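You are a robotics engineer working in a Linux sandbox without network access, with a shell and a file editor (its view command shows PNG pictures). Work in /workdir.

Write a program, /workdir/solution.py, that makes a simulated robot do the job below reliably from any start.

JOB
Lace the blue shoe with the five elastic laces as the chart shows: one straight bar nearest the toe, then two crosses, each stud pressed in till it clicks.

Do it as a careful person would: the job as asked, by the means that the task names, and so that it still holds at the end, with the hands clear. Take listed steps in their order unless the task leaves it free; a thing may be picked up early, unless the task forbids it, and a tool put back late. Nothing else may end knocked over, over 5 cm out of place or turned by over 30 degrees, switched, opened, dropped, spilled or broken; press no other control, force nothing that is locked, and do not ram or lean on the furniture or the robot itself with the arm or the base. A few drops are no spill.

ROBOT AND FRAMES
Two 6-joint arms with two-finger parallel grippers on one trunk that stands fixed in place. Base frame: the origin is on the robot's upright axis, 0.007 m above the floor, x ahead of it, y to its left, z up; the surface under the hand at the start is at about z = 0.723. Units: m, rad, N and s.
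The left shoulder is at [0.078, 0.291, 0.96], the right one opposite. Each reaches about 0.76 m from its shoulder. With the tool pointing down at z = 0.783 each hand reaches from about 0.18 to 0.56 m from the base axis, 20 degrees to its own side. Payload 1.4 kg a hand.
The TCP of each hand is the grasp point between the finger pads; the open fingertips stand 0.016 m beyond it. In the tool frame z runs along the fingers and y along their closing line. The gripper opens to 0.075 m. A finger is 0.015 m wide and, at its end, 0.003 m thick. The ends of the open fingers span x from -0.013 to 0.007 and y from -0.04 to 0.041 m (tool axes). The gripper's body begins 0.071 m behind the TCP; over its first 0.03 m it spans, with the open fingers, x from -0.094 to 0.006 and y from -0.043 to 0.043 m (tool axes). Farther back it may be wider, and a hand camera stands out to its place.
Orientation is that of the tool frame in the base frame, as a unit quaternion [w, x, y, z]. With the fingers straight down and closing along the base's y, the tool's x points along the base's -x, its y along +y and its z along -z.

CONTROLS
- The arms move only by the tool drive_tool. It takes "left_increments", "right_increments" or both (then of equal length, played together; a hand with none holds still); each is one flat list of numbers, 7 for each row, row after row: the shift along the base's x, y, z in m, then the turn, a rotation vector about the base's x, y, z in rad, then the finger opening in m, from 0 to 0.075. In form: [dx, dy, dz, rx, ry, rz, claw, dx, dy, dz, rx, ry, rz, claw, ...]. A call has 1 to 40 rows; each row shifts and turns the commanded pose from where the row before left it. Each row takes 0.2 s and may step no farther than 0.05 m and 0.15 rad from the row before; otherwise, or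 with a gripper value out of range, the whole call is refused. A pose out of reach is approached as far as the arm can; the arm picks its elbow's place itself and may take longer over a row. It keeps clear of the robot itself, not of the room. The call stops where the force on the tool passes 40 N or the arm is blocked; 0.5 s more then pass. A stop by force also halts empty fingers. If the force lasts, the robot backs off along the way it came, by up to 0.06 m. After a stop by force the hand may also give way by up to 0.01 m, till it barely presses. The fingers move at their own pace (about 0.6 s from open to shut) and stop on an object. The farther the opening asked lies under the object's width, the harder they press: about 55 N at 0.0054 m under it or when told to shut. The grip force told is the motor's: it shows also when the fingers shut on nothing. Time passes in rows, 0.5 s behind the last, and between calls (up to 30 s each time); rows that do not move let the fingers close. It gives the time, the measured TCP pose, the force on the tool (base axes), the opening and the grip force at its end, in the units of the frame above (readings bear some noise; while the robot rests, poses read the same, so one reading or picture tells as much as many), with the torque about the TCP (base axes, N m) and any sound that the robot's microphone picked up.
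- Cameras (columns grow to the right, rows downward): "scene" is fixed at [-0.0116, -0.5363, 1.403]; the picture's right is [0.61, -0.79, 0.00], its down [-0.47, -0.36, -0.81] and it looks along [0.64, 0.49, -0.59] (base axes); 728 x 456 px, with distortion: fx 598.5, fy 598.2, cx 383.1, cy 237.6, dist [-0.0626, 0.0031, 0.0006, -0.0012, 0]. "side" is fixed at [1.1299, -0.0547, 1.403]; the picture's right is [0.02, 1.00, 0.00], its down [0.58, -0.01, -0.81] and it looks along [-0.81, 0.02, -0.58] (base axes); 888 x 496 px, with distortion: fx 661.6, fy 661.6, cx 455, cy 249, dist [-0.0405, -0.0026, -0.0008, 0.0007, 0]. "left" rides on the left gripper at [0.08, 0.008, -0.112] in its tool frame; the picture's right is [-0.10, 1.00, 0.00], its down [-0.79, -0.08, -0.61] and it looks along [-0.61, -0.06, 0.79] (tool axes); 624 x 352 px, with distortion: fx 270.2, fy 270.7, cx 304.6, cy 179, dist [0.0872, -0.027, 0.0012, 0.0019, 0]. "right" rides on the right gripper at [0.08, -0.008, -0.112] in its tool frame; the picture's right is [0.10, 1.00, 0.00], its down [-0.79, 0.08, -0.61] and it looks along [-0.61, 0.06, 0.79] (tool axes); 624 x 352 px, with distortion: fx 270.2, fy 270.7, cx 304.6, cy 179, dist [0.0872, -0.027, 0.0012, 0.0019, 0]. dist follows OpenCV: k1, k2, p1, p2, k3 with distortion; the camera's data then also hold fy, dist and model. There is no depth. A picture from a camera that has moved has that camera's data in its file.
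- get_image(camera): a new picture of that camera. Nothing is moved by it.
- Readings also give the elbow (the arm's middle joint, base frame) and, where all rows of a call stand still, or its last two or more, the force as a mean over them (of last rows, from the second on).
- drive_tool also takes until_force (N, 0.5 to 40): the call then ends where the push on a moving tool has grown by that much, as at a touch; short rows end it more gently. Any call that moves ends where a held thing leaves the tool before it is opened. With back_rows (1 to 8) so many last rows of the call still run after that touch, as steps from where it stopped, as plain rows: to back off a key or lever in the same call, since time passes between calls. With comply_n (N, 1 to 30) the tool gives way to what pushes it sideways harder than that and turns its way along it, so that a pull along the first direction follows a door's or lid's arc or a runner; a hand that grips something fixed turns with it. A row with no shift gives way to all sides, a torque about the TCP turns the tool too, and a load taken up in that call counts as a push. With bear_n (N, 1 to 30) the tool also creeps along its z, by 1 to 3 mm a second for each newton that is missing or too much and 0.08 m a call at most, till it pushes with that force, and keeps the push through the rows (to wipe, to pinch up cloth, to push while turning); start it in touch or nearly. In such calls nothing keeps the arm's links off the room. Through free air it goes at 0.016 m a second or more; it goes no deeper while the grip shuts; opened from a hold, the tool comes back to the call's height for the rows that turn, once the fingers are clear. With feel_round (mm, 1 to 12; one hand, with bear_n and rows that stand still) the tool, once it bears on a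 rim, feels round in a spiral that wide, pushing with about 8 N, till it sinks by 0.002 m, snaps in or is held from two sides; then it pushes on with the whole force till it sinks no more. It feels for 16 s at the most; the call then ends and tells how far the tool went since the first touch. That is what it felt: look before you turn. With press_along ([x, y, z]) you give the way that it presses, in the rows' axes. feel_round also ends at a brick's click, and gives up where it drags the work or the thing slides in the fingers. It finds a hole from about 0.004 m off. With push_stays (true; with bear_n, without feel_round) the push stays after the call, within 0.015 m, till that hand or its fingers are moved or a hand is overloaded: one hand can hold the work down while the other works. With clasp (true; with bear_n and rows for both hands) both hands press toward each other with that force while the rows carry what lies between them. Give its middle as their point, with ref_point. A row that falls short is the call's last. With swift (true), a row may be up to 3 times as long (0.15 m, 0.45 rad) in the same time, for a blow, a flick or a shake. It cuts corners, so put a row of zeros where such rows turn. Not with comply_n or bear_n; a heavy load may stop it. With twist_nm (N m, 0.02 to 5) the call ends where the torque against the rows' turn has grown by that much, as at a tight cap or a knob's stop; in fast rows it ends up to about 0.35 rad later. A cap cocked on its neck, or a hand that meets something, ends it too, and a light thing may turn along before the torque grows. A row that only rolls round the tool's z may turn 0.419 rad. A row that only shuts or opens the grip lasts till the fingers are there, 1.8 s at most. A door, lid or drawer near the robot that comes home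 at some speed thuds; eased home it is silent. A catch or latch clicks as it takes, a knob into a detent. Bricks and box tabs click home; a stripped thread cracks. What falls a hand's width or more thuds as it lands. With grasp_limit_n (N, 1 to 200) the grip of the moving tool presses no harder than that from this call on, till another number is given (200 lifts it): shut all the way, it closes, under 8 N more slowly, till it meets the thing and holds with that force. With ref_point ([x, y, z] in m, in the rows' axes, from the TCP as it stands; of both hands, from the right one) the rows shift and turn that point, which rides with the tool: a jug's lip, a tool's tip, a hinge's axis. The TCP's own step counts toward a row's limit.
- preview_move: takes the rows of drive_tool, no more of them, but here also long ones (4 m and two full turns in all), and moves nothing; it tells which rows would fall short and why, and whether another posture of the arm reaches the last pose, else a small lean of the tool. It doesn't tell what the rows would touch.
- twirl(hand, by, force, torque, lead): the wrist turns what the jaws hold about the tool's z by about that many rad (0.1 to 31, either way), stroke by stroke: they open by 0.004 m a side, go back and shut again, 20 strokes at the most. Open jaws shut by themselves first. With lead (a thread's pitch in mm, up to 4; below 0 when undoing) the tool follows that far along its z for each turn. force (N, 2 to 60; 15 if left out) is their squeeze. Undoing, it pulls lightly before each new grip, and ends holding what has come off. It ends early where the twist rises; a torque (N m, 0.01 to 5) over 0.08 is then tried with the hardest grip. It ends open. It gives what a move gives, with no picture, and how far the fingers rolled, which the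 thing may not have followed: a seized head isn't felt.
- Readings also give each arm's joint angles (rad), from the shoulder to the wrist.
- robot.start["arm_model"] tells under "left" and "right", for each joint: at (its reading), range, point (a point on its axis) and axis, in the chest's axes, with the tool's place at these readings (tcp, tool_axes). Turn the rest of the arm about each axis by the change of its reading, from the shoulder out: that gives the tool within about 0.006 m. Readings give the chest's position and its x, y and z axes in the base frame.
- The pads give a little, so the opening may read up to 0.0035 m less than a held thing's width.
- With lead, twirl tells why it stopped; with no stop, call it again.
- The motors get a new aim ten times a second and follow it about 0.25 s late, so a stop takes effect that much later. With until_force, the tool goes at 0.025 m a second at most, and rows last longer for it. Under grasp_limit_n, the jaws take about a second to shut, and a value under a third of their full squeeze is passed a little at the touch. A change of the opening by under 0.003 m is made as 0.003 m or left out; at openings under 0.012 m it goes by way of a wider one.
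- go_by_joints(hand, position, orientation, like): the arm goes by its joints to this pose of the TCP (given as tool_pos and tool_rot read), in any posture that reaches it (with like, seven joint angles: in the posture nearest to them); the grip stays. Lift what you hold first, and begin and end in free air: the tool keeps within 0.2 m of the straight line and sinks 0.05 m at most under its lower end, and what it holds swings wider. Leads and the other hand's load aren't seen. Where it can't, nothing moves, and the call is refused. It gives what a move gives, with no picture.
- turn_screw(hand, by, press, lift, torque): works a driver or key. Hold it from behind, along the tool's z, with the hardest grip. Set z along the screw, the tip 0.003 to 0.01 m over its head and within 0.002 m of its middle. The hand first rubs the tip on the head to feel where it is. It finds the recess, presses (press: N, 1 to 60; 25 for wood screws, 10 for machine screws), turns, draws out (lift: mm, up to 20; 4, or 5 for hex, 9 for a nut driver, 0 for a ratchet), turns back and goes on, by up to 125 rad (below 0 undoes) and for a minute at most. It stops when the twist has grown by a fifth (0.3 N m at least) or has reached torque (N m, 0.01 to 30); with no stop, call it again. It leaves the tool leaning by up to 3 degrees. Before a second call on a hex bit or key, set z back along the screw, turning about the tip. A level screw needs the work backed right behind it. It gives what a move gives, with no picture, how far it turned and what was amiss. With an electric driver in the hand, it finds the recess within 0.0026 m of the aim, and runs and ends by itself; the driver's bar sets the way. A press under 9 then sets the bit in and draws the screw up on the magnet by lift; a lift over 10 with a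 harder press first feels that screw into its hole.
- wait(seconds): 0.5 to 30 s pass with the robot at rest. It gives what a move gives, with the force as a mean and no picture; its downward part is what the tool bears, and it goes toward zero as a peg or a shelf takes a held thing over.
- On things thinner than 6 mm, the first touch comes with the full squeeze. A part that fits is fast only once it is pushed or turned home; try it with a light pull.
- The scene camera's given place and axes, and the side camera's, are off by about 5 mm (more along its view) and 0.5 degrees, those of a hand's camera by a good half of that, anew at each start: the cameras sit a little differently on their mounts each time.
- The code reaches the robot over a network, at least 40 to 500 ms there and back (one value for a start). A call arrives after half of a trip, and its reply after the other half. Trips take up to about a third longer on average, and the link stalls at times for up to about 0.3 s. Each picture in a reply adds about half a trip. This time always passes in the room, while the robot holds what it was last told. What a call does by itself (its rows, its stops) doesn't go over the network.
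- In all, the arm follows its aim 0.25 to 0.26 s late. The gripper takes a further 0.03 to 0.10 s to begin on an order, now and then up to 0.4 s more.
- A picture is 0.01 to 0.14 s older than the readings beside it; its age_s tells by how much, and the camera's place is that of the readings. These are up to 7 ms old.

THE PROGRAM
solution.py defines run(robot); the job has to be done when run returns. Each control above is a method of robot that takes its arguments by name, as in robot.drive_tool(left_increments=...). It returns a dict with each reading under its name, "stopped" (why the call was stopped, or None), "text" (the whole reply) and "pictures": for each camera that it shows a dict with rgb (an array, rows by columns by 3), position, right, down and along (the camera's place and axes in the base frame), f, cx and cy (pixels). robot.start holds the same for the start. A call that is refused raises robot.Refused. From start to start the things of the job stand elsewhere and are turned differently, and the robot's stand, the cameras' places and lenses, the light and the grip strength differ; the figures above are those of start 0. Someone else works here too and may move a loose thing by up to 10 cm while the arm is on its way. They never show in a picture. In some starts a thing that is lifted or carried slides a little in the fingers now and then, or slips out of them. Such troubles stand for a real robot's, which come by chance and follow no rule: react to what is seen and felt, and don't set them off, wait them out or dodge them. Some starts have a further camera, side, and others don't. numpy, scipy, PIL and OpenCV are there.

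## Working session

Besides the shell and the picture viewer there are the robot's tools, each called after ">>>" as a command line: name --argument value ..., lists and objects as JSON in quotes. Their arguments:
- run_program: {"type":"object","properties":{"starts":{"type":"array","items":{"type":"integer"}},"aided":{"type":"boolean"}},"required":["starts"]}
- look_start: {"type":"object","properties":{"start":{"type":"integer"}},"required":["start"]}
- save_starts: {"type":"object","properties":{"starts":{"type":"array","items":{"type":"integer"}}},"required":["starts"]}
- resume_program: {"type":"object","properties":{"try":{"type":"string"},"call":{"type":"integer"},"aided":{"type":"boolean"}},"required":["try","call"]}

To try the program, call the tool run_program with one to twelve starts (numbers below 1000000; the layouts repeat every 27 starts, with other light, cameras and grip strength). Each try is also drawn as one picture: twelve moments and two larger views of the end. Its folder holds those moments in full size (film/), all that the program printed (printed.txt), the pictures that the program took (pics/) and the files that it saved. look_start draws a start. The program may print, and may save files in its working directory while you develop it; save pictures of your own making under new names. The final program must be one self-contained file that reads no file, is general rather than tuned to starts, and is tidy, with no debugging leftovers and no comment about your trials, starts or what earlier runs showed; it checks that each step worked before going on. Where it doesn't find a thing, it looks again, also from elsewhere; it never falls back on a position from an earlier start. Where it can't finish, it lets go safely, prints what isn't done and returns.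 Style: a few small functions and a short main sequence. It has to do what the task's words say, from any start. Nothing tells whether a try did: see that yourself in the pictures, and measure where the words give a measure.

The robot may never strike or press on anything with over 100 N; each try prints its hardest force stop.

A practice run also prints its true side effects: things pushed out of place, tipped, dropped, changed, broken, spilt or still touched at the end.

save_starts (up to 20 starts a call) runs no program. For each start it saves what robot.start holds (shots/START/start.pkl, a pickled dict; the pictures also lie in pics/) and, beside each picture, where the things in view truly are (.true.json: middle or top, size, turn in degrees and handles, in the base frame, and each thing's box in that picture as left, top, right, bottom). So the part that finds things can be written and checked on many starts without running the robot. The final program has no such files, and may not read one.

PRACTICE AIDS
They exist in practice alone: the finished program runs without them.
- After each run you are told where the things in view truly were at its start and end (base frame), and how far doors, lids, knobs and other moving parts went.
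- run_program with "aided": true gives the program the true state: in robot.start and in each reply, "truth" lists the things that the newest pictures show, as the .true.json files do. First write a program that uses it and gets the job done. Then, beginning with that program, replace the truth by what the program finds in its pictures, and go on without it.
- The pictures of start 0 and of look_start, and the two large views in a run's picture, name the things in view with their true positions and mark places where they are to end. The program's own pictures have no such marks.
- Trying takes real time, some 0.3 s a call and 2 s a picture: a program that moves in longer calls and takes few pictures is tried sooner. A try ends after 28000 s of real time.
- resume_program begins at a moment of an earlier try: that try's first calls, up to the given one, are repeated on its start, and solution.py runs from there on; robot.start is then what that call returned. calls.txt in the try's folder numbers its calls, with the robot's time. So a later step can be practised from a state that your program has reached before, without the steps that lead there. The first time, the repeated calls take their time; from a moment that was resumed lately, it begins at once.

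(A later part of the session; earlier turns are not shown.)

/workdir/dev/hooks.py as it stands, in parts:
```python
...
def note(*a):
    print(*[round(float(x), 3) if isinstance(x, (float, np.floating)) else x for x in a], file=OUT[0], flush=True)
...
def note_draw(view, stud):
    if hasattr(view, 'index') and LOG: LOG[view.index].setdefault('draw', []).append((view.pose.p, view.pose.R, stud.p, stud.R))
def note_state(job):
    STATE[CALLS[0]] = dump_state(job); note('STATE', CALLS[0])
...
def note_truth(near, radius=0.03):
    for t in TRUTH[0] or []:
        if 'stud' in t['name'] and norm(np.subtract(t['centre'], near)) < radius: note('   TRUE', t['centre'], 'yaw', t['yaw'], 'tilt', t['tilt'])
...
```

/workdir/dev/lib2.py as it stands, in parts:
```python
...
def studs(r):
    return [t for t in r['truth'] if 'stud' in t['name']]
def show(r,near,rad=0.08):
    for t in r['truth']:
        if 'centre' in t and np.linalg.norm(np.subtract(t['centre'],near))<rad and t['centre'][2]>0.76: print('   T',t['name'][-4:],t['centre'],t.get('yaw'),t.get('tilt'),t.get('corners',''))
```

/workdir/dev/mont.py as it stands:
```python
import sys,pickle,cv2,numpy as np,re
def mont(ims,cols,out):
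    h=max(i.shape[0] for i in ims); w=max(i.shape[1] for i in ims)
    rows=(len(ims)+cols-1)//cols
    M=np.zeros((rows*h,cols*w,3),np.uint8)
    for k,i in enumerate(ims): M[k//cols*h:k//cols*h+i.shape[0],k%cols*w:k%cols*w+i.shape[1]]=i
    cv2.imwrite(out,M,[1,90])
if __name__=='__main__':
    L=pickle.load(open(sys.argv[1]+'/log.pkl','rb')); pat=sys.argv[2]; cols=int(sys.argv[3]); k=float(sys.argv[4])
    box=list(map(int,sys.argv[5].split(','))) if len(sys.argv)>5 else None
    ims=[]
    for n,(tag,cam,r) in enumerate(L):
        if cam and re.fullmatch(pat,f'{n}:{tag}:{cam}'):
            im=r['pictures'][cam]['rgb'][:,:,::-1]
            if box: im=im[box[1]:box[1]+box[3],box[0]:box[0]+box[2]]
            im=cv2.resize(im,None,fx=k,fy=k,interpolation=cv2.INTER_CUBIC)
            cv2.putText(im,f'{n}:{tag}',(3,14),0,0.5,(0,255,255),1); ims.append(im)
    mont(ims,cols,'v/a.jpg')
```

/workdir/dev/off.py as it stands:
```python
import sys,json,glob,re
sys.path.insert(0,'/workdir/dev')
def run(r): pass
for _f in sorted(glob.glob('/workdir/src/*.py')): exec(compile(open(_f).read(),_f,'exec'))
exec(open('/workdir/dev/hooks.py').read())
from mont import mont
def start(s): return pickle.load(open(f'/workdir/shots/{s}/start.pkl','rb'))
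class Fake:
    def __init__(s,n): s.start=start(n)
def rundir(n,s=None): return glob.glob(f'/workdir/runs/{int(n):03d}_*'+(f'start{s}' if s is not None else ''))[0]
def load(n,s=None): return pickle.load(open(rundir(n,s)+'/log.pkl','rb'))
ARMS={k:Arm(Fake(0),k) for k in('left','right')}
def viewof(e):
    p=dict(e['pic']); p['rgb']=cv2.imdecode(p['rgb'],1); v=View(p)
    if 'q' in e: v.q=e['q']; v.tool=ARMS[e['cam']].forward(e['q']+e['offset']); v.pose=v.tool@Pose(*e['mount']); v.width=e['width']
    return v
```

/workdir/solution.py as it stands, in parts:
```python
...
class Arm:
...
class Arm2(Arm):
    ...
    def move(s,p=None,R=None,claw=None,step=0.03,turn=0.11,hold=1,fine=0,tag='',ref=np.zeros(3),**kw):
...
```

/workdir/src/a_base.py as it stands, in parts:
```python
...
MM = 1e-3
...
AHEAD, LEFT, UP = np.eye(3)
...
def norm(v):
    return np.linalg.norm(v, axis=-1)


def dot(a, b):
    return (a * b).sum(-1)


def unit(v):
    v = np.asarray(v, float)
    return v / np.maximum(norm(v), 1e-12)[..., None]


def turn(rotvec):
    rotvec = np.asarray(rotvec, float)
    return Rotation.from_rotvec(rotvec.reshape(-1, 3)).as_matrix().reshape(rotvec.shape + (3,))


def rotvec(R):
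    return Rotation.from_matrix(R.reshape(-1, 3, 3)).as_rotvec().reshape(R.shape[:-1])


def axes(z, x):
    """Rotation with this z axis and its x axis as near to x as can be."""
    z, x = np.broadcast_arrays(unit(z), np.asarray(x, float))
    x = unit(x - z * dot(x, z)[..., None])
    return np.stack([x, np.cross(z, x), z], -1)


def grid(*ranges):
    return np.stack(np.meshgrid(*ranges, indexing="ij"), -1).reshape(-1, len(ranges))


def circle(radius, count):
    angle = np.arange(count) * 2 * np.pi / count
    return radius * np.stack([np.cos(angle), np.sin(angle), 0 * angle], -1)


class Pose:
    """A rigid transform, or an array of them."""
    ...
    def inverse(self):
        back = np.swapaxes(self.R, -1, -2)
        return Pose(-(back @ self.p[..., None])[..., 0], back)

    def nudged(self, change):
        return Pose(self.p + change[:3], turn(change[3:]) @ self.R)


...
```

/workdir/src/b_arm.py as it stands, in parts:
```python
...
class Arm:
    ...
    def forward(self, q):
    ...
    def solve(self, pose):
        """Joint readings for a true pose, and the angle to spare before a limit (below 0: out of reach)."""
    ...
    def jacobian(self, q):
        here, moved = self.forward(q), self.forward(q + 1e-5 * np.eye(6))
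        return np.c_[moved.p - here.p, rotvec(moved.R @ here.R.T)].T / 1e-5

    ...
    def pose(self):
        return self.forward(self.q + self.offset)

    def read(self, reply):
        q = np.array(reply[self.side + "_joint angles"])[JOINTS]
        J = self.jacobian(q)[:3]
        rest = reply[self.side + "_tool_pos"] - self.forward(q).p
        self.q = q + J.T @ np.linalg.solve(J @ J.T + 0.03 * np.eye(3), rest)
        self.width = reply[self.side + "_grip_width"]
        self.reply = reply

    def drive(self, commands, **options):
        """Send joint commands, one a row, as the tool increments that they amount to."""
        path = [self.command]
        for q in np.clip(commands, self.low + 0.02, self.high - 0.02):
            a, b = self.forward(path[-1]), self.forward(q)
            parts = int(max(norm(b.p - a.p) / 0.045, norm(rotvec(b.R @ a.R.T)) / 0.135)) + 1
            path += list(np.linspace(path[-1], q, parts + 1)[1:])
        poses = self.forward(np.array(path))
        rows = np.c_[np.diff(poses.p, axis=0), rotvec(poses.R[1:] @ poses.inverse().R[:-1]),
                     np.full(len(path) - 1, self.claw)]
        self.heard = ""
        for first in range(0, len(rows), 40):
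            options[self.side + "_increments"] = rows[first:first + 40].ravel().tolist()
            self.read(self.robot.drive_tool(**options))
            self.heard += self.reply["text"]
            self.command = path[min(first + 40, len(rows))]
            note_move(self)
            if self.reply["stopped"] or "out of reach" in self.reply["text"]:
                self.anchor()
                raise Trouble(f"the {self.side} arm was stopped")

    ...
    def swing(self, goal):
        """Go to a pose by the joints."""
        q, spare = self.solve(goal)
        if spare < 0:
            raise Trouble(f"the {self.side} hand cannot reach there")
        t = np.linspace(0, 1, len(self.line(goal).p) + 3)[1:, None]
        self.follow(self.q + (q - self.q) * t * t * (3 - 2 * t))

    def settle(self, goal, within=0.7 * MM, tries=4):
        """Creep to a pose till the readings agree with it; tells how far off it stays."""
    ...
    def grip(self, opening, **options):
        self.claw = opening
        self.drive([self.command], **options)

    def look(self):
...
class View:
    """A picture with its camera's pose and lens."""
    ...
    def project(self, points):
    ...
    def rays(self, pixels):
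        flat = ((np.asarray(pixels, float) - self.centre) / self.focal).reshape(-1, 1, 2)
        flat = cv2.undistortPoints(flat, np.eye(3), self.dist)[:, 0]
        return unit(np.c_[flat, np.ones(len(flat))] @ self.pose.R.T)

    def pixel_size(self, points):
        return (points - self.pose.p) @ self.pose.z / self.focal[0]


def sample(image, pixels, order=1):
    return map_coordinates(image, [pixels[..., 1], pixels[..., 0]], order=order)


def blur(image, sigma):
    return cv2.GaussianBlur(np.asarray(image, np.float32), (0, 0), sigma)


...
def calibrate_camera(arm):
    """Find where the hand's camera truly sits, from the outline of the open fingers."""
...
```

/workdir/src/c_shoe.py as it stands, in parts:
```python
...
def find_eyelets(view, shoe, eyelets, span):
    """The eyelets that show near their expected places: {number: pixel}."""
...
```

View /workdir/v/a.jpg

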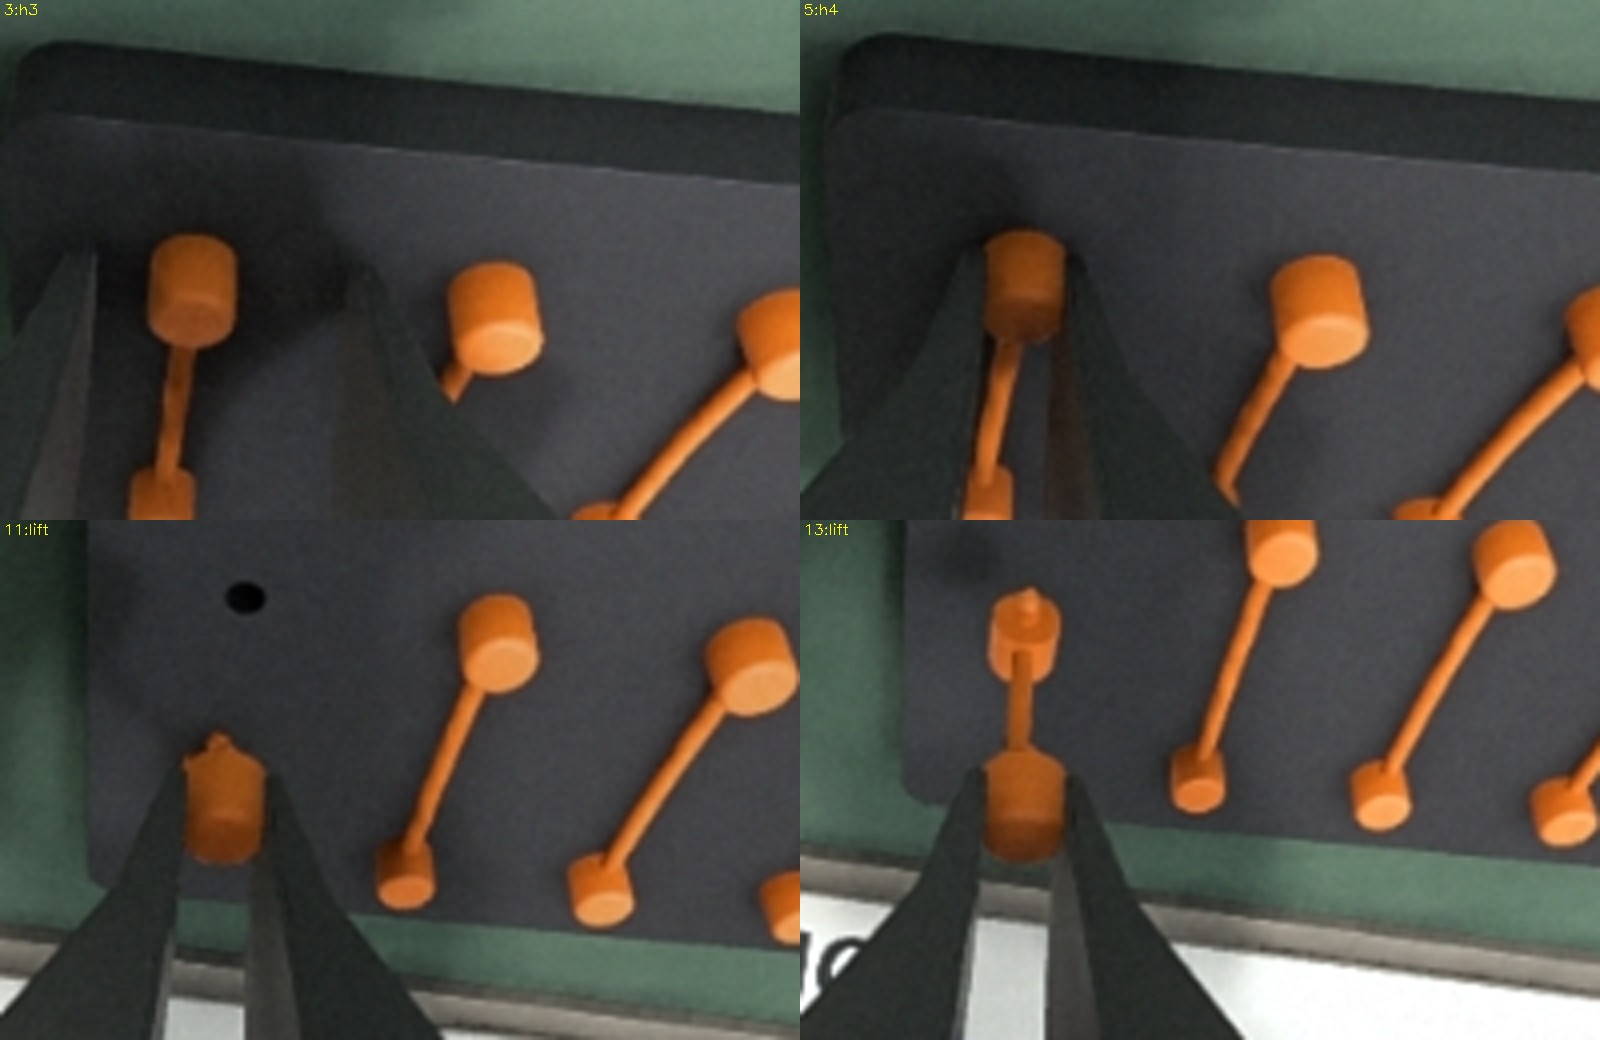

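```bash
cd /workdir && python - <<'E'
import re
s=open('src/a_base.py').read()
s=s.replace("return Pose(self.p + change[:3], turn(change[3:]) @ self.R)","return Pose(self.p + change[..., :3], turn(change[..., 3:]) @ self.R)")
s=s.rstrip('\n')+'''


def anneal(score, tries, spread, rounds=14, keep=60):
    """The parameters with the best score, and that score, bred from `tries` by ever smaller random steps."""
    dice = np.random.default_rng(0)
    for size in np.geomspace(1, 0.03, rounds):
        best = tries[np.argsort(-score(tries))[:keep]]
        tries = np.vstack([best, *(best + size * dice.normal(0, spread, (12, *best.shape)))])
    scores = score(tries)
    return tries[scores.argmax()], scores.max()


'''
open('src/a_base.py','w').write(s)
E
cat > src/d_stud.py <<'E'
# ---------------------------------------------------------------- studs in pictures

# Stud frame: origin in the middle of the head, z along the peg, x along the cord.
HEAD_RADIUS, HEAD_HALF, BEVEL = 6 * MM, 5.3 * MM, 0.8 * MM
PEG_RADIUS, PEG_TIP = 1.9 * MM, np.array([0, 0, 11]) * MM
CORD_RADIUS, CORD_LEVEL, LACE_LENGTH = 1.7 * MM, 2.5 * MM, 62 * MM
ZOOM = 3


def warm(rgb):
    r, g, b = np.moveaxis(rgb, -1, 0)
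    return (r > 1.15 * g + 8) & (r > 1.5 * b + 8)


class Patch:
    """A part of a picture as two maps: the distance to anything orange, and to an edge of it."""

    def __init__(self, view, point, reach):
        self.view, self.size = view, view.pixel_size(point)
        half = int(reach / self.size) + 1
        self.corner = view.project(point).round() - half
        rgb = cv2.getRectSubPix(view.rgb, (2 * half + 1,) * 2, tuple(self.corner + half))
        rgb = blur(cv2.resize(rgb, None, fx=ZOOM, fy=ZOOM, interpolation=cv2.INTER_CUBIC), 1.6)
        self.to_orange = self.distances(warm(rgb))
        lines = cv2.Canny(rgb.clip(0, 255).astype(np.uint8), 10, 20, L2gradient=True) > 0
        self.to_edge = blur(self.distances(lines & (self.to_orange < self.size)), 0.7)

    def distances(self, mask):
        return cv2.distanceTransform((~mask).astype(np.uint8), cv2.DIST_L2, 5).clip(0, 999) * self.size / ZOOM

    def lookup(self, points):
        pixels = (self.view.project(points) - self.corner + 0.5) * ZOOM - 0.5
        pixels = pixels.clip(0, len(self.to_edge) - 1)
        return sample(self.to_edge, pixels), sample(self.to_orange, pixels, 0)


def stud_outline(stud, eye):
    """Points on the edges of studs as seen from `eye`, and the weight of each as evidence."""
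    sight = unit(stud.p - eye)
    along = dot(sight, stud.z)[..., None]
    across, facing_eye = np.sqrt(1 - along ** 2), Pose(stud.p, axes(stud.z, -np.sign(along) * sight))
    arc = (circle(HEAD_RADIUS - BEVEL, 18) + UP * (HEAD_HALF - BEVEL))[np.arange(-4, 5)]
    sides = grid([0], [BEVEL - HEAD_RADIUS, HEAD_RADIUS - BEVEL], [-3 * MM, 0, 3 * MM])
    head = facing_eye(np.r_[arc, -arc, sides, arc * [1, 1, -1], arc * [-1, 1, 1]])

    def aside(points):
        offset = points - stud.p[..., None, :]
        return offset - sight[..., None, :] * dot(offset, sight[..., None, :])[..., None]

    peg = np.r_[grid([0], [-PEG_RADIUS, PEG_RADIUS], [7 * MM, 8.7 * MM]), [PEG_TIP] * 2]
    cord = stud(grid(MM * np.array([8, 10, 12]), [0], [CORD_LEVEL]))
    flank = CORD_RADIUS * unit(np.cross(stud.x, sight))[..., None, :]
    cord_shows = 0.7 * np.clip(norm(aside(cord)) / MM - 7, 0, 1)
    peg_shows = np.clip(((peg[:, 2] - HEAD_HALF) * across - HEAD_RADIUS * abs(along)) / MM + 0.5, 0, 1)
    apart = np.minimum(3 * across, 1)
    inner = 0.5 * apart * np.minimum(3 * abs(along), 1) * np.ones(9)
    weights = [np.ones(18) + 0 * along, apart * np.ones(6), inner * (along > 0), inner * (along < 0),
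               peg_shows, cord_shows, cord_shows]
    points = [head + BEVEL * unit(aside(head)), facing_eye(peg), cord + flank, cord - flank]
    return np.concatenate(points, -2), np.concatenate(weights, -1)


def stud_score(stud, patches):
    """How well studs in these poses match the pictures; about 1 for a stud in plain view."""
    total = 0
    for patch in patches:
        points, weights = stud_outline(stud, patch.view.pose.p)
        to_edge, to_orange = patch.lookup(points)
        match = 1.2 / (1 + (to_edge / (0.6 * MM)) ** 2) - 0.2 - np.clip(to_orange / MM - 0.5, 0, 1.5)
        total = total + dot(match, weights) / 26
    return total / len(patches)


def fit_stud(views, guess, shift, spin, likely=lambda stud: 0):
    """The stud's pose within about `shift` and `spin` (along its own axes) of the guess, and its score."""
    patches = [Patch(view, guess.p, 0.02 + 2 * np.max(shift)) for view in views]
    spread = np.r_[shift * np.ones(3), spin * np.ones(3)]

    def placed(x):
        return guess @ Pose().nudged(x * spread)

    def score(x):
        return stud_score(placed(x), patches) + likely(placed(x)) - 0.01 * dot(x, x)

    x, _ = anneal(score, np.random.default_rng(0).normal(size=(4000, 6)), 0.4)
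    return placed(x), stud_score(placed(x), patches)


E
cat >> dev/off.py <<'E'
def drawstud(view,studs,reach=0.022,k=6,edges=False,at=None):
    at=studs[0].p if at is None else at
    half=int(reach/view.pixel_size(at)); c=view.project(at).round()-half; k=300/(2*half+1) if k is None or k==6 else k
    im=cv2.resize(cv2.getRectSubPix(view.rgb,(2*half+1,)*2,tuple(c+half)),None,fx=k,fy=k,interpolation=cv2.INTER_CUBIC).clip(0,255).astype(np.uint8)[:,:,::-1].copy()
    if edges:
        P=Patch(view,at,(half-0.5)*view.pixel_size(at)); m=cv2.resize(P.to_edge,im.shape[:2])<P.size*0.22; im[m]=(255,255,255)
    for s,col in zip(studs,[(0,255,0),(255,0,255),(255,255,0)]):
        pts,w=stud_outline(s,view.pose.p)
        for p,ww in zip((view.project(pts)-c+0.5)*k-0.5,w):
            if ww>0.1: cv2.circle(im,tuple((p*8).astype(int)),10,col,-1,cv2.LINE_AA,3)
    return im
E
cat > /tmp/t1.py <<'E'
exec(open('/workdir/dev/off.py').read())
L=pickle.load(open('runs/008_start7/log.pkl','rb'))
ims=[]
for n,px,dist,R in [(3,(298,152),0.152,axes(-UP,AHEAD)),(3,(374,159),0.152,axes(-UP,AHEAD)),(5,(305,151),0.15,axes(-UP,AHEAD)),(13,(305,152),0.15,axes(-UP,AHEAD)),(13,(306,110),0.19,axes(-AHEAD,UP))]:
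    v=View(L[n][2]['pictures']['right']); g=Pose(v.pose.p+v.rays([px])[0]*dist,R)
    t=time.time(); s,sc=fit_stud([v],g,5*MM,0.4); print(time.time()-t,sc,norm(s.p-v.pose.p),s.z,s.x)
    ims+=[drawstud(v,[s]),drawstud(v,[],edges=True,at=s.p)]
mont(ims[::2]+ims[1::2],5,'v/a.jpg')
E
python /tmp/t1.py
```

```text
0.16442561149597168 1.046255084396612 0.14930223716039925 [-0.05  0.01 -1.  ] [ 1.   -0.07 -0.05]
0.14322757720947266 1.0728889852196115 0.15620958221106188 [-0.02  0.02 -1.  ] [ 0.95 -0.3  -0.03]
0.13695430755615234 0.8778246409092996 0.15110225708727532 [-0.07  0.01 -1.  ] [ 1.   -0.04 -0.07]
0.12955665588378906 0.9099649428076793 0.15222592505305227 [-0.29  0.04 -0.96] [ 0.95 -0.1  -0.29]
0.12877726554870605 0.9923403086619529 0.19650355568248654 [-0.98  0.15  0.12] [0.15 0.26 0.95]
```

View /workdir/v/a.jpg

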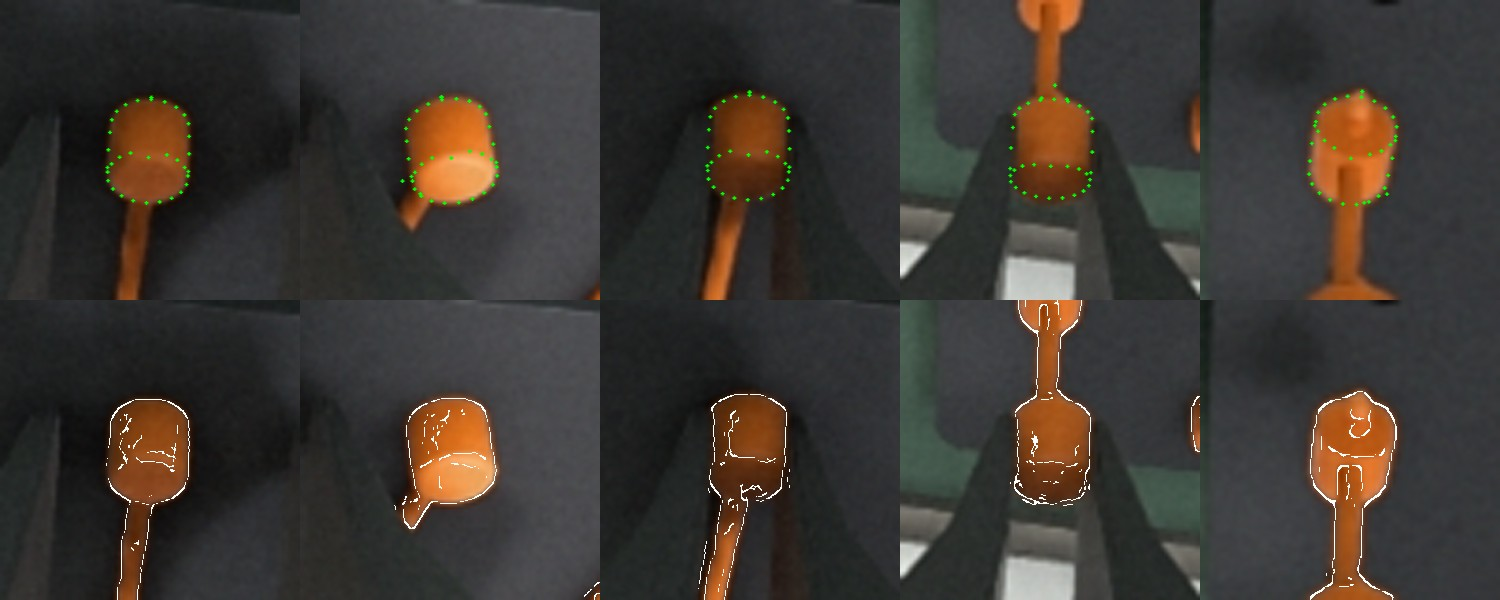

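```bash
cd /workdir && cat > src/e_survey.py <<'E'
# ---------------------------------------------------------------- measuring the work

def sighting(target, way, gap, camera_side):
    """Tool poses whose camera looks along `way` past the fingertips at a target `gap` beyond them."""
    R = axes(way, camera_side) @ axes(SIGHT, AHEAD).T
    return Pose(target - gap * unit(way) - R @ FINGERTIP, R)


def slid(thing, change):
    """A level thing shifted and turned by (x, y, z, yaw)."""
    return Pose(thing.p + change[..., :3], turn(UP * change[..., 3:]) @ thing.R)


def calibrate_arm(arm, thing, sightings):
    """Fit the joints' offsets and a level thing's pose to sightings of (view, points on the thing, pixels)."""
    def misses(x):
        return np.vstack([view.at(arm.forward(view.q + x[:6]) @ arm.mount).project(slid(thing, x[6:])(points))
                          - pixels for view, points, pixels in sightings])

    x = fit(misses, [0.002, 0.02, 0.02, 0.03, 0.03, 0.03, 0.05, 0.05, 0.03, 0.3])
    arm.offset = x[:6]
    note("calibrated", arm.side, x * 1e3, len(misses(x)), np.median(norm(misses(x))))
    return slid(thing, x[6:]), np.median(norm(misses(x)))


def survey_shoe(arm, shoe):
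    """Look at the eyelets from all sides, which gives both the shoe's pose and the arm's errors."""
    sightings = []
    for ahead, aside, roll, gap in [(0, 0, 0, 70), (0.5, 0.3, 0.5, 60), (-0.3, 0.5, 1.2, 55), (-0.6, 0, 0.3, 50),
                                    (-0.3, -0.5, -1.2, 55), (0.4, -0.4, -0.5, 60), (-0.3, 0.4, -0.2, 45),
                                    (-0.3, -0.4, 0.2, 45)]:
        try:
            arm.swing(sighting(shoe(INSTEP), shoe.R @ [ahead - 0.5, aside, -1], gap * MM, turn(-UP * roll) @ -shoe.x))
        except Trouble as trouble:
            note(trouble)
            continue
        view = arm.look()
        found = find_eyelets(view, shoe, range(10), 50 if len(sightings) < 1 else 22)
        note("survey", sorted(found))
        if len(found) >= 4:
            sightings.append((view, EYELETS.p[list(found)], np.array(list(found.values()))))
            shoe, miss = calibrate_arm(arm, shoe, sightings)
    return shoe


def corrected(view, shoe, eyelets):
    """The view with its pose made to agree with the eyelets that it shows."""
    found = find_eyelets(view, shoe, eyelets, 8)
    if found:
        def moved(change):
            return view.tool.nudged(change) @ view.tool.inverse()

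        change = fit(lambda c: (view.at(moved(c) @ view.pose).project(shoe(EYELETS.p[list(found)]))
                                - list(found.values())) / 0.5, [0.8 * MM] * 3 + [0.004] * 3)
        note("corrected", sorted(found), change * 1e3)
        view.pose, view.tool = moved(change) @ view.pose, view.tool.nudged(change)
    return view


E
cat > dev/x0.py <<'E'
def true_shoe(truth):
    t=[t for t in truth if 'tongue' in t['name']][0]; y=unit(t['axis']); y*=np.sign(y[1])
    return Pose(t['pivot'],axes(UP,np.cross(y,UP)))
def true_studs(): return np.array([t['centre'] for t in TRUTH[0] if 'stud' in t['name']])
class Job:
    def __init__(s,robot): s.robot=robot; s.left=Arm(robot,'left'); s.right=Arm(robot,'right')
def push(arm,goal,tip,force):
    q,_=arm.solve(goal); J=arm.jacobian(q+arm.offset)
    return q+J.T@np.r_[force,np.cross(goal.R@tip,force)]/STIFFNESS
def held(arm,view,grasp):
    v=view.at(arm.mount); s,sc=fit_stud([v],grasp,np.array([1,0.3,1])*MM,[0.02,0.08,0.05]); note_draw(v,s)
    note('held',s.p*1e3,s.z,sc,'was',grasp.p*1e3,grasp.z); return s
E
grep -n "def shoe" -A6 dev/ba0.py
cat > dev/x1.py <<'E'
def run(robot):
    job=Job(robot); a=job.right
    shoe=true_shoe(robot.start['truth']); st=true_studs()+UP*0.003
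    a.swing(Pose([0.33,-0.14,0.88],axes([0.2,0,-1],-AHEAD))); calibrate_camera(a)
    a.swing(Pose([0.36,-0.25,0.93],axes([0.2,0,-1],-AHEAD)))
    job.shoe=survey_shoe(a,shoe); note('shoe',(job.shoe.p-shoe.p)*1e3,rotvec(job.shoe.R@shoe.R.T)/DEG)
    note_state(job)
    i=np.argmin(norm(st[:,:2]-[0.06,-0.3])); s=st[i]
    j=np.argmin(abs(norm(st-s)-0.062)); d=unit(st[j]-s)
    stud=Pose(s,axes(-UP,d)); R=axes(-UP+0.3*d,-d)
    a.swing(Pose(s+UP*0.17-d*0.08,R))
    views=[]
    for side in (-1,1):
        a.swing(Pose(s+UP*0.06-d*0.02+side*0.02*stud.y,axes(-UP+0.4*d-side*0.4*stud.y,-d))); views.append(a.look())
    stud,sc=fit_stud(views,stud,5*MM,0.03); note('stud',(stud.p-s)*1e3,stud.z,sc)
    for v in views: note_draw(v,stud)
    goal=Pose(stud.p-R@[0.001,0,0.0135],R)
    a.claw=0.028; a.move(goal+-0.02*goal.z); a.settle(goal+-0.012*goal.z)
    v=a.look(); s2,sc=fit_stud([v],stud,1*MM,0.02); note('stud',(s2.p-stud.p)*1e3,sc); stud=s2; note_draw(v,stud)
    goal=Pose(stud.p-R@[0.001,0,0.0135],R); a.settle(goal)
    v=a.look(); note_draw(v,stud); g=a.pose.inverse()@stud
    a.grip(0); g.p[1]=0
    job.grasp=held(a,a.look(),g)
    a.move(a.pose+UP*0.02,step=0.008); a.move(a.pose+(UP*0.07+d*0.01),step=0.015)
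    a.move(Pose(s+UP*0.19-d*0.1,R))
    held(a,a.look(),job.grasp); note_truth(a.pose.p,0.09)
    note_state(job)
E
cat > dev/mk.sh <<'E'
#!/bin/bash
cd /workdir; cat src/*.py "$@" dev/hooks.py > solution.py; python -c "import ast;ast.parse(open('solution.py').read())"
E
chmod +x dev/mk.sh; dev/mk.sh dev/x0.py dev/x1.py
```

```text
11:def shoe(T):
12-    tg=[t for t in T if 'tongue' in t['name']]
13-    if not tg: return None
14-    tg=tg[0]; a=unit(tg['axis']); l=-a; h=np.cross(l,Z); return np.array(tg['pivot']),np.column_stack([h,l,Z])
15-if __name__=='__main__':
16-    L=pickle.load(open('runs/004_start7/log.pkl','rb'))
17-    o,S=shoe(json.load(open('shots/7/pics/000_scene.true.json'))['things'])
```

>>> run_program --starts '[7]' --aided true

```text
start 7: the program ran to its end; ended at 32 s after 25 calls; force stops 0; side effects: elastic a is still touched; picture: runs/010_start7/film.png
truly, at the start (base frame, m): orange elastic lace middle [0.585, -0.032, 0.756]; lace stud middle [0.554, -0.028, 0.756], turned -98.0 degrees; lace stud middle [0.616, -0.037, 0.756], turned 82.0 degrees; orange elastic lace middle [0.579, -0.074, 0.756]; lace stud middle [0.548, -0.069, 0.756], turned -98.0 degrees; lace stud middle [0.61, -0.078, 0.756], turned 82.0 degrees; orange elastic lace middle [0.573, -0.115, 0.756]; lace stud middle [0.542, -0.111, 0.756], turned -98.0 degrees; lace stud middle [0.604, -0.12, 0.756], turned 82.0 degrees; orange elastic lace middle [0.567, -0.157, 0.756]; lace stud middle [0.536, -0.152, 0.756], turned -98.0 degrees; lace stud middle [0.598, -0.161, 0.756], turned 82.0 degrees; orange elastic lace middle [0.561, -0.199, 0.756]; lace stud middle [0.53, -0.194, 0.756], turned -98.0 degrees; lace stud middle [0.592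, -0.203, 0.756], turned 82.0 degrees; blue shoe tongue middle [0.456, -0.444, 0.84], turned to -6.5 degrees (shut -43.0, open 0.0)
truly, at the end (base frame, m): orange elastic lace middle [0.585, -0.032, 0.756]; lace stud middle [0.555, -0.028, 0.756], turned -98.0 degrees; lace stud middle [0.616, -0.037, 0.756], turned 82.0 degrees; orange elastic lace middle [0.579, -0.074, 0.756]; lace stud middle [0.548, -0.069, 0.756], turned -98.0 degrees; lace stud middle [0.61, -0.078, 0.756], turned 82.0 degrees; orange elastic lace middle [0.573, -0.115, 0.756]; lace stud middle [0.542, -0.111, 0.756], turned -98.0 degrees; lace stud middle [0.603, -0.12, 0.756], turned 82.0 degrees; orange elastic lace middle [0.567, -0.157, 0.756]; lace stud middle [0.536, -0.152, 0.756], turned -98.0 degrees; lace stud middle [0.597, -0.161, 0.756], turned 82.0 degrees; orange elastic lace middle [0.454, -0.181, 0.918]; lace stud middle [0.441, -0.179, 0.939], turned -99.0 degrees; lace stud middle [0.454, -0.181, 0.888], turned 88.0 degrees; lace holder middle [0.573, -0.115, 0.746], turned -98.0 degrees
truly, parts that move: blue shoe tongue turns from -43 (shut) to 0 (open) degrees: -6.5 at the start, -6.5 to -6.5 on the way, -6.5 at the end
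```

```bash
cd /workdir && cat runs/010*/out.txt | cut -c1-220
```

```text
  [1] r t=2.5 lag [  6  13  17 -15  19  11] F [1.1, -0.4, 2.3] w 0.075 0.0  
camera right [-0.16 -0.69  0.02 -2.74 -2.74  0.88] 0.921
  [3] r t=5.2 lag [ -4 -21 -23  15 -13 -15] F [0.4, 0.6, -3.4] w 0.075 0.1  
the right hand cannot reach there
the right hand cannot reach there
the right hand cannot reach there
the right hand cannot reach there
the right hand cannot reach there
the right hand cannot reach there
the right hand cannot reach there
the right hand cannot reach there
shoe [0. 0. 0.] [0. 0. 0.]
STATE 3
  [4] r t=7.5 lag [  7  25 -27  13  18  16] F [-7.6, -3.1, -1.7] w 0.075 0.1  
  [5] r t=9.8 lag [  7  23 -14 -16  25  11] F [-8.7, -4.8, -0.1] w 0.075 0.0  
  [7] r t=12.9 lag [ -6 -32  17 -18 -21  -9] F [8.4, 1.1, -1.5] w 0.075 0.1  
stud [-8.09 -2.82 -0.98] [ 0.    0.01 -1.  ] 0.611
  [9] r t=15.3 lag [  5  28 -25  19  20  12] F [-9.2, -2.5, 1.8] w 0.028 0.1  
  [10] r t=16.6 lag [ -4  19  -9 -24  17 -11] F [-8.8, -1.3, 1.8] w 0.028 0.1  
settle [-2.35 -0.95 -0.19] [ -2.33   4.73 -12.56   7.74   3.37  -0.83]
  [11] r t=17.6 lag [  3 -28  13 -16 -17  -8] F [7.6, 2.2, -1.2] w 0.028 0.0  
settle [1.   1.09 0.56] [ 3.11  0.54  2.61 -2.93  0.21 -2.74]
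  [12] r t=18.7 lag [ -3 -29 -18  17 -13  11] F [0.9, 0.3, -3.2] w 0.028 0.1  
settle [ 0.36 -0.21  0.76] [-1.8   1.49  0.75 -1.32 -3.82  1.22]
  [13] r t=19.8 lag [  4 -30 -18  12  20 -10] F [-1.0, 0.1, -3.5] w 0.028 0.0  
settle [ 1.82 -0.04  0.65] [ 1.25  2.17  0.3   3.95  0.16 -0.73]
stud [ 2.04 -0.21 -0.48] 0.868
  [15] r t=21.7 lag [ -7  22 -15 -14 -15 -14] F [-5.0, -1.2, 1.9] w 0.028 0.0  
settle [-1.74  2.19 -0.52] [ 1.96 -0.42 -2.74 -4.5  -2.58  3.17]
  [16] r t=22.7 lag [ -5  24  12  14  19 -11] F [0.1, 0.3, 1.9] w 0.028 0.0  
settle [ 0.89 -0.8  -0.15] [-0.29 -1.77  3.61  0.62  1.51 -0.79]
  [17] r t=23.8 lag [ -6  22 -16   6 -13 -10] F [-7.1, -1.0, 2.2] w 0.028 0.1  
settle [ 1.62  0.05 -0.46] [ 0.55  0.26 -1.16  7.81 -2.79 -1.73]
  [18] r t=24.9 lag [-5 23  7 -7 18 10] F [0.6, 0.5, 2.2] w 0.028 0.0  
settle [ 0.04 -0.23  1.02] [ -0.23  -1.18   7.13 -10.17   1.48   1.2 ]
  [20] r t=26.2 lag [-5 22  7 -5 17  8] F [-1.5, -0.5, 4.4] w 0.01 51.0  
held [ 0.42  0.13 14.11] [0.09 0.01 1.  ] 0.537 was [ 1.02  0.   12.48] [0.29 0.02 0.96]
  [22] r t=28.2 lag [ -4 -33 -18  16  17   8] F [-0.7, -0.5, -3.3] w 0.01 51.2  
  [23] r t=30.2 lag [ -7 -30 -25  17 -14 -12] F [0.2, 0.7, -4.3] w 0.01 51.1  
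  [24] r t=32.1 lag [ 10 -19  13  12  21  11] F [7.1, 1.5, 1.6] w 0.01 51.2  
held [-0.65  0.32 16.06] [0.12 0.01 0.99] 0.225 was [ 0.42  0.13 14.11] [0.09 0.01 1.  ]
   TRUE [0.441, -0.179, 0.939] yaw -99.0 tilt 4
   TRUE [0.455, -0.181, 0.888] yaw 88.0 tilt 95
STATE 25
```

```bash
cd /workdir && cat > dev/show.py <<'E'
# usage: show.py run[:start] idxpattern mode(full|crop|edge|zoom) cols
exec(open('/workdir/dev/off.py').read())
a=sys.argv[1].split(':'); D=load(a[0],a[1] if len(a)>1 else None); mode=sys.argv[3]; cols=int(sys.argv[4])
def want(n,e):
    p=sys.argv[2]
    if re.fullmatch(r'[\d,-]+',p):
        for part in p.split(','):
            lo,_,hi=part.partition('-')
            if int(lo)<=e['call']<=int(hi or lo): return True
        return False
    return re.search(p,e['tag']+':'+e['cam'])
ims=[]
for n,e in enumerate(D['log']):
    if not want(n,e): continue
    v=viewof(e); out=[]
    if mode in('full','zoom','half'):
        k=2 if mode=='zoom' else 1
        im=cv2.resize(v.rgb,None,fx=k,fy=k,interpolation=cv2.INTER_CUBIC).clip(0,255).astype(np.uint8)[:,:,::-1].copy()
        for p,R,sp,sR in e.get('draw',[]):
            pts,w=stud_outline(Pose(sp,sR),p)
            for px in v.at(Pose(p,R)).project(pts.reshape(-1,3))[w.ravel()>0.1]: cv2.circle(im,tuple(((px+0.5)*k).astype(int)),0,(0,255,0),-1)
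        if mode=='zoom': im=im[100:500,400:840].copy()
        if mode=='half': im=cv2.resize(im,None,fx=0.6,fy=0.6,interpolation=cv2.INTER_AREA)
        out=[im]
    else:
        for p,R,sp,sR in e.get('draw',[]):
            if sp.ndim==1: out.append(drawstud(v.at(Pose(p,R)),[Pose(sp,sR)],edges=mode=='edge'))
    for im in out: cv2.putText(im,f"{e['call']}:{e['tag'][:26]}",(3,14),0,0.45,(0,255,255),1); ims.append(im)
mont(ims,cols,sys.argv[5] if len(sys.argv)>5 else 'v/a.jpg'); print(len(ims))
E
python dev/show.py 10 . edge 6
```

```text
6
```

View /workdir/v/a.jpg

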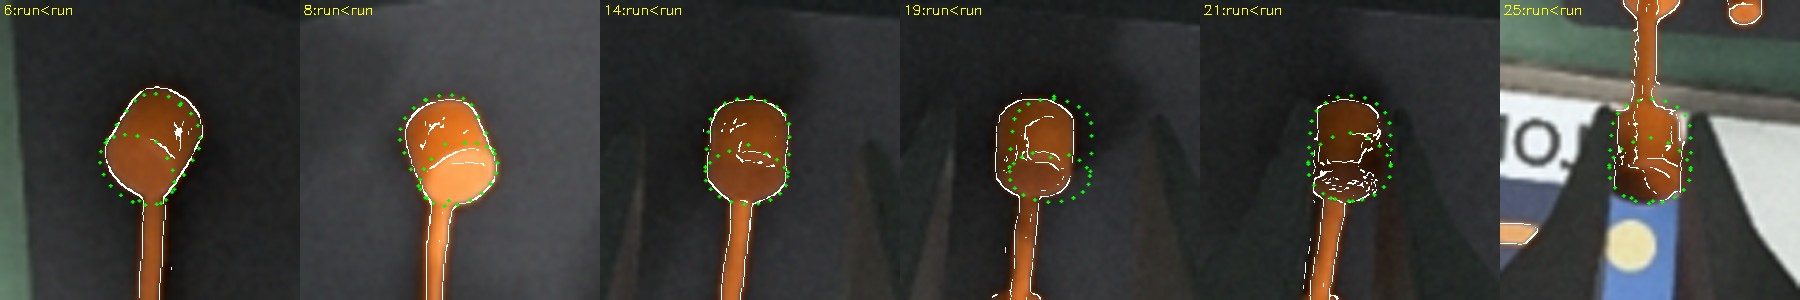

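```bash
cd /workdir && python - <<'E'
s=open('src/e_survey.py').read()
s=s.replace("[ahead - 0.5, aside, -1]","[ahead + 0.7, aside, -1]")
s=s.replace("""[(0, 0, 0, 70), (0.5, 0.3, 0.5, 60), (-0.3, 0.5, 1.2, 55), (-0.6, 0, 0.3, 50),
                                    (-0.3, -0.5, -1.2, 55), (0.4, -0.4, -0.5, 60), (-0.3, 0.4, -0.2, 45),
                                    (-0.3, -0.4, 0.2, 45)]""","""[(0, 0, 0, 70), (0.5, 0.3, 0.5, 60), (-0.3, -0.7, 1.2, 55), (0, -0.6, 0.2, 45),
                                    (0.8, 0, 0, 50), (0.4, -0.4, -0.5, 60), (-0.3, 0.7, -1.2, 55),
                                    (0, 0.6, -0.2, 45)]""")
open('src/e_survey.py','w').write(s)
s=open('src/d_stud.py').read()
s=s.replace("return (r > 1.15 * g + 8) & (r > 1.5 * b + 8)","return (r > 1.2 * g + 3) & (r > 1.5 * b + 4)")
s=s.replace("def stud_score(stud, patches):","def stud_score(stud, patches, shows=lambda points: 1):").replace("dot(match, weights) / 26","dot(match, weights * shows(points)) / 26")
s=s.replace("likely=lambda stud: 0):","**options):").replace("stud_score(placed(x), patches) + likely(placed(x))","stud_score(placed(x), patches, **options)").replace("return placed(x), stud_score(placed(x), patches)","return placed(x), stud_score(placed(x), patches, **options)")
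open('src/d_stud.py','w').write(s)
s=open('dev/x0.py').read()
s=s.replace("[0.02,0.08,0.05])","[0.02,0.08,0.05],shows=lambda p:abs(p[...,1])<4*MM)")
open('dev/x0.py','w').write(s)
E
dev/mk.sh dev/x0.py dev/x1.py
```

```text
(no output)
```

>>> run_program --starts '[7]' --aided true

```text
start 7: the program ran to its end; ended at 62 s after 41 calls; force stops 0; side effects: elastic a is still touched; picture: runs/011_start7/film.png
truly, at the start (base frame, m): orange elastic lace middle [0.585, -0.032, 0.756]; lace stud middle [0.554, -0.028, 0.756], turned -98.0 degrees; lace stud middle [0.616, -0.037, 0.756], turned 82.0 degrees; orange elastic lace middle [0.579, -0.074, 0.756]; lace stud middle [0.548, -0.069, 0.756], turned -98.0 degrees; lace stud middle [0.61, -0.078, 0.756], turned 82.0 degrees; orange elastic lace middle [0.573, -0.115, 0.756]; lace stud middle [0.542, -0.111, 0.756], turned -98.0 degrees; lace stud middle [0.604, -0.12, 0.756], turned 82.0 degrees; orange elastic lace middle [0.567, -0.157, 0.756]; lace stud middle [0.536, -0.152, 0.756], turned -98.0 degrees; lace stud middle [0.598, -0.161, 0.756], turned 82.0 degrees; orange elastic lace middle [0.561, -0.199, 0.756]; lace stud middle [0.53, -0.194, 0.756], turned -98.0 degrees; lace stud middle [0.592, -0.203, 0.756], turned 82.0 degrees; blue shoe tongue middle [0.456, -0.444, 0.84], turned to -6.5 degrees (shut -43.0, open 0.0)
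truly, at the end (base frame, m): orange elastic lace middle [0.585, -0.032, 0.756]; lace stud middle [0.554, -0.028, 0.756], turned -98.0 degrees; lace stud middle [0.616, -0.037, 0.756], turned 82.0 degrees; orange elastic lace middle [0.579, -0.074, 0.756]; lace stud middle [0.549, -0.069, 0.756], turned -98.0 degrees; lace stud middle [0.61, -0.078, 0.756], turned 82.0 degrees; orange elastic lace middle [0.573, -0.115, 0.756]; lace stud middle [0.543, -0.111, 0.756], turned -98.0 degrees; lace stud middle [0.604, -0.12, 0.756], turned 82.0 degrees; orange elastic lace middle [0.567, -0.157, 0.756]; lace stud middle [0.537, -0.152, 0.756], turned -98.0 degrees; lace stud middle [0.598, -0.161, 0.756], turned 82.0 degrees; orange elastic lace middle [0.431, -0.175, 0.923]; lace stud middle [0.418, -0.173, 0.944], turned -99.0 degrees; lace stud middle [0.432, -0.175, 0.893], turned 81.0 degrees; lace holder middle [0.573, -0.115, 0.746], turned -98.0 degrees
truly, parts that move: blue shoe tongue turns from -43 (shut) to 0 (open) degrees: -6.5 at the start, -6.5 to -6.5 on the way, -6.5 at the end
```

```bash
cd /workdir && cat runs/011*/out.txt | cut -c1-160; python dev/show.py 11 . crop 6
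```

```text
  [1] r t=2.4 lag [  6  13  12 -13  19  10] F [1.2, -0.2, 2.1] w 0.075 0.0  
camera right [-0.01 -0.8   0.03 -1.57 -2.45  0.37] 0.897
  [3] r t=5.0 lag [ -6 -19 -24  15 -14 -15] F [-0.3, 1.1, -3.6] w 0.075 0.1  
  [4] r t=7.7 lag [ -3  23 -20  13 -13  -9] F [-6.8, 3.4, -1.0] w 0.075 0.1  
survey [0, 1, 2, 3, 4, 5, 6, 7, 8, 9]
calibrated right [ -0.    -2.01  -2.13  -4.92   8.37  -0.74  -0.35   5.6    0.51 -12.57] 10 0.156
  [6] r t=11.1 lag [ -7 -20  17 -14 -26  14] F [4.1, -4.6, -0.1] w 0.075 0.1  
survey [0, 1, 2, 3, 4, 5, 6, 7, 8]
calibrated right [  0.01   9.21 -10.5  -48.74  53.89  37.55  10.92 -14.96  -1.09 -14.77] 19 0.286
  [8] r t=14.5 lag [  8 -28 -18  12  17  13] F [-0.1, -0.8, -2.5] w 0.075 0.1  
survey [0, 1, 2, 5, 6, 7, 8, 9]
calibrated right [ -0.    20.65  -8.   -61.4   53.59  37.76   3.45  -0.5   -6.84  -4.28] 27 0.708
  [10] r t=18.5 lag [  4  26 -21  17  21 -12] F [-7.5, 0.6, -1.7] w 0.075 0.0  
survey [0, 1, 2, 3, 5, 6, 7, 8, 9]
calibrated right [  0.    10.54  -9.98 -52.01  55.52  29.48  -1.66  -0.47   4.58  11.26] 36 0.806
  [12] r t=21.4 lag [ -5 -26  17 -17 -17 -14] F [4.8, -1.6, 0.1] w 0.075 0.0  
survey [0, 1, 2, 3, 5, 6, 7, 8]
calibrated right [  0.    -0.31  -3.47 -49.79  54.77  52.85  -1.11   2.13   3.03 -24.99] 44 0.772
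  [14] r t=24.8 lag [  9  19 -16  10  28  -8] F [-6.0, -1.1, 0.0] w 0.075 0.0  
survey [0, 1, 2, 3, 5, 6, 7, 8]
calibrated right [ -0.    -5.56  10.71 -64.64  50.18  47.72   0.28   0.83  -1.15   4.77] 52 0.737
  [16] r t=28.5 lag [ -5  15 -14  11 -14 -10] F [-5.3, 3.2, -2.4] w 0.075 0.1  
survey [0, 1, 2, 3, 4, 5]
calibrated right [ -0.    -3.82  13.8  -69.37  48.05  27.63  -0.4   -0.63  -1.19  21.7 ] 58 0.716
  [18] r t=32.6 lag [ -6  22 -16  10 -22  14] F [-9.4, 6.5, -1.9] w 0.075 0.0  
survey [0, 1, 2, 3, 4, 5, 6]
calibrated right [ -0.    -7.04  22.66 -79.42  46.01  12.91  -0.11  -0.32  -0.66  16.51] 65 0.788
shoe [11.01 -8.32 -2.81] [ 0.    0.   -0.14]
STATE 19
  [20] r t=36.6 lag [  8 -30  15 -11  22  11] F [8.0, 1.4, 1.2] w 0.075 0.0  
  [21] r t=38.9 lag [  7  26 -21  -8  24  12] F [-8.6, -4.7, 0.5] w 0.075 0.0  
  [23] r t=42.0 lag [ -2 -34  12 -13 -15 -13] F [8.1, 0.8, -1.7] w 0.075 0.1  
stud [18.3  -8.62 -8.59] [-0.01  0.02 -1.  ] 0.981
  [25] r t=44.5 lag [  4  28 -27  22  19  11] F [-9.6, -2.7, 0.8] w 0.028 0.0  
  [26] r t=45.8 lag [ -4  27 -23 -10 -14 -12] F [-10.0, -0.8, 1.6] w 0.028 0.1  
settle [-0.76  0.55 -0.67] [-0.54 -2.45  1.41 -2.94 -3.48  0.32]
  [27] r t=46.8 lag [ -3  26 -16  10  18 -10] F [-9.7, -2.3, 0.9] w 0.028 0.1  
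settle [-1.56 -0.69 -1.27] [-0.74 -0.53 -5.96  5.22  3.61 -1.65]
  [28] r t=47.9 lag [ -3  28   7  -9 -13  12] F [0.5, 0.0, 2.7] w 0.028 0.1  
settle [ 1.58 -0.23  0.3 ] [-0.64 -2.18  7.07 -2.41 -3.45  0.28]
  [29] r t=49.0 lag [ -2  24 -14   9  21  10] F [-10.0, -1.4, 1.0] w 0.028 0.1  
settle [-0.94  0.08 -0.61] [-0.69  0.94 -5.4   4.06 -0.42  2.3 ]
stud [-1.07 -2.17  0.84] 0.952
  [31] r t=50.7 lag [ -5  28  11 -16 -13 -13] F [-0.2, 0.5, 5.1] w 0.028 0.1  
settle [ 0.74  0.12 -1.42] [ 0.33 -3.06  0.61  5.85 -1.59  1.39]
  [32] r t=51.8 lag [ -5  30  11 -18  17 -13] F [1.5, 1.8, 4.1] w 0.028 0.1  
settle [ 0.25 -0.64 -1.52] [ 0.28 -3.62  0.81  5.33  3.42  1.41]
  [33] r t=52.9 lag [ -5  29  12 -22 -13 -14] F [-4.6, -0.3, 3.5] w 0.028 0.1  
settle [ 0.63  0.14 -1.41] [ 0.3  -1.93 -1.79  7.88 -1.59  1.38]
  [34] r t=54.0 lag [ -5  31  12 -23  18 -12] F [-2.6, 0.9, 4.8] w 0.028 0.0  
settle [ 0.3  -0.62 -1.35] [-0.13 -2.96  0.25  5.43  1.57 -0.63]
  [36] r t=55.3 lag [ -5  30  12 -15  14 -12] F [-0.4, 0.2, 2.1] w 0.01 50.2  
held [ 1.5  -0.03 14.9 ] [0.31 0.02 0.95] 0.436 was [ 0.67  0.   14.85] [0.31 0.02 0.95]
  [38] r t=57.4 lag [ -4 -37 -13  12  14 -10] F [0.4, 0.9, -3.9] w 0.01 50.8  
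  [39] r t=59.4 lag [ -4 -37 -16  15 -11 -10] F [1.3, 0.8, -3.3] w 0.01 50.7  
  [40] r t=61.5 lag [  8 -26  15  13  17  12] F [7.0, 1.2, 1.7] w 0.01 50.8  
held [ 1.8  -0.03 14.44] [0.3  0.01 0.95] 0.439 was [ 1.5  -0.03 14.9 ] [0.31 0.02 0.95]
   TRUE [0.418, -0.173, 0.944] yaw -99.0 tilt 1
   TRUE [0.433, -0.175, 0.893] yaw 82.0 tilt 94
STATE 41
6
```

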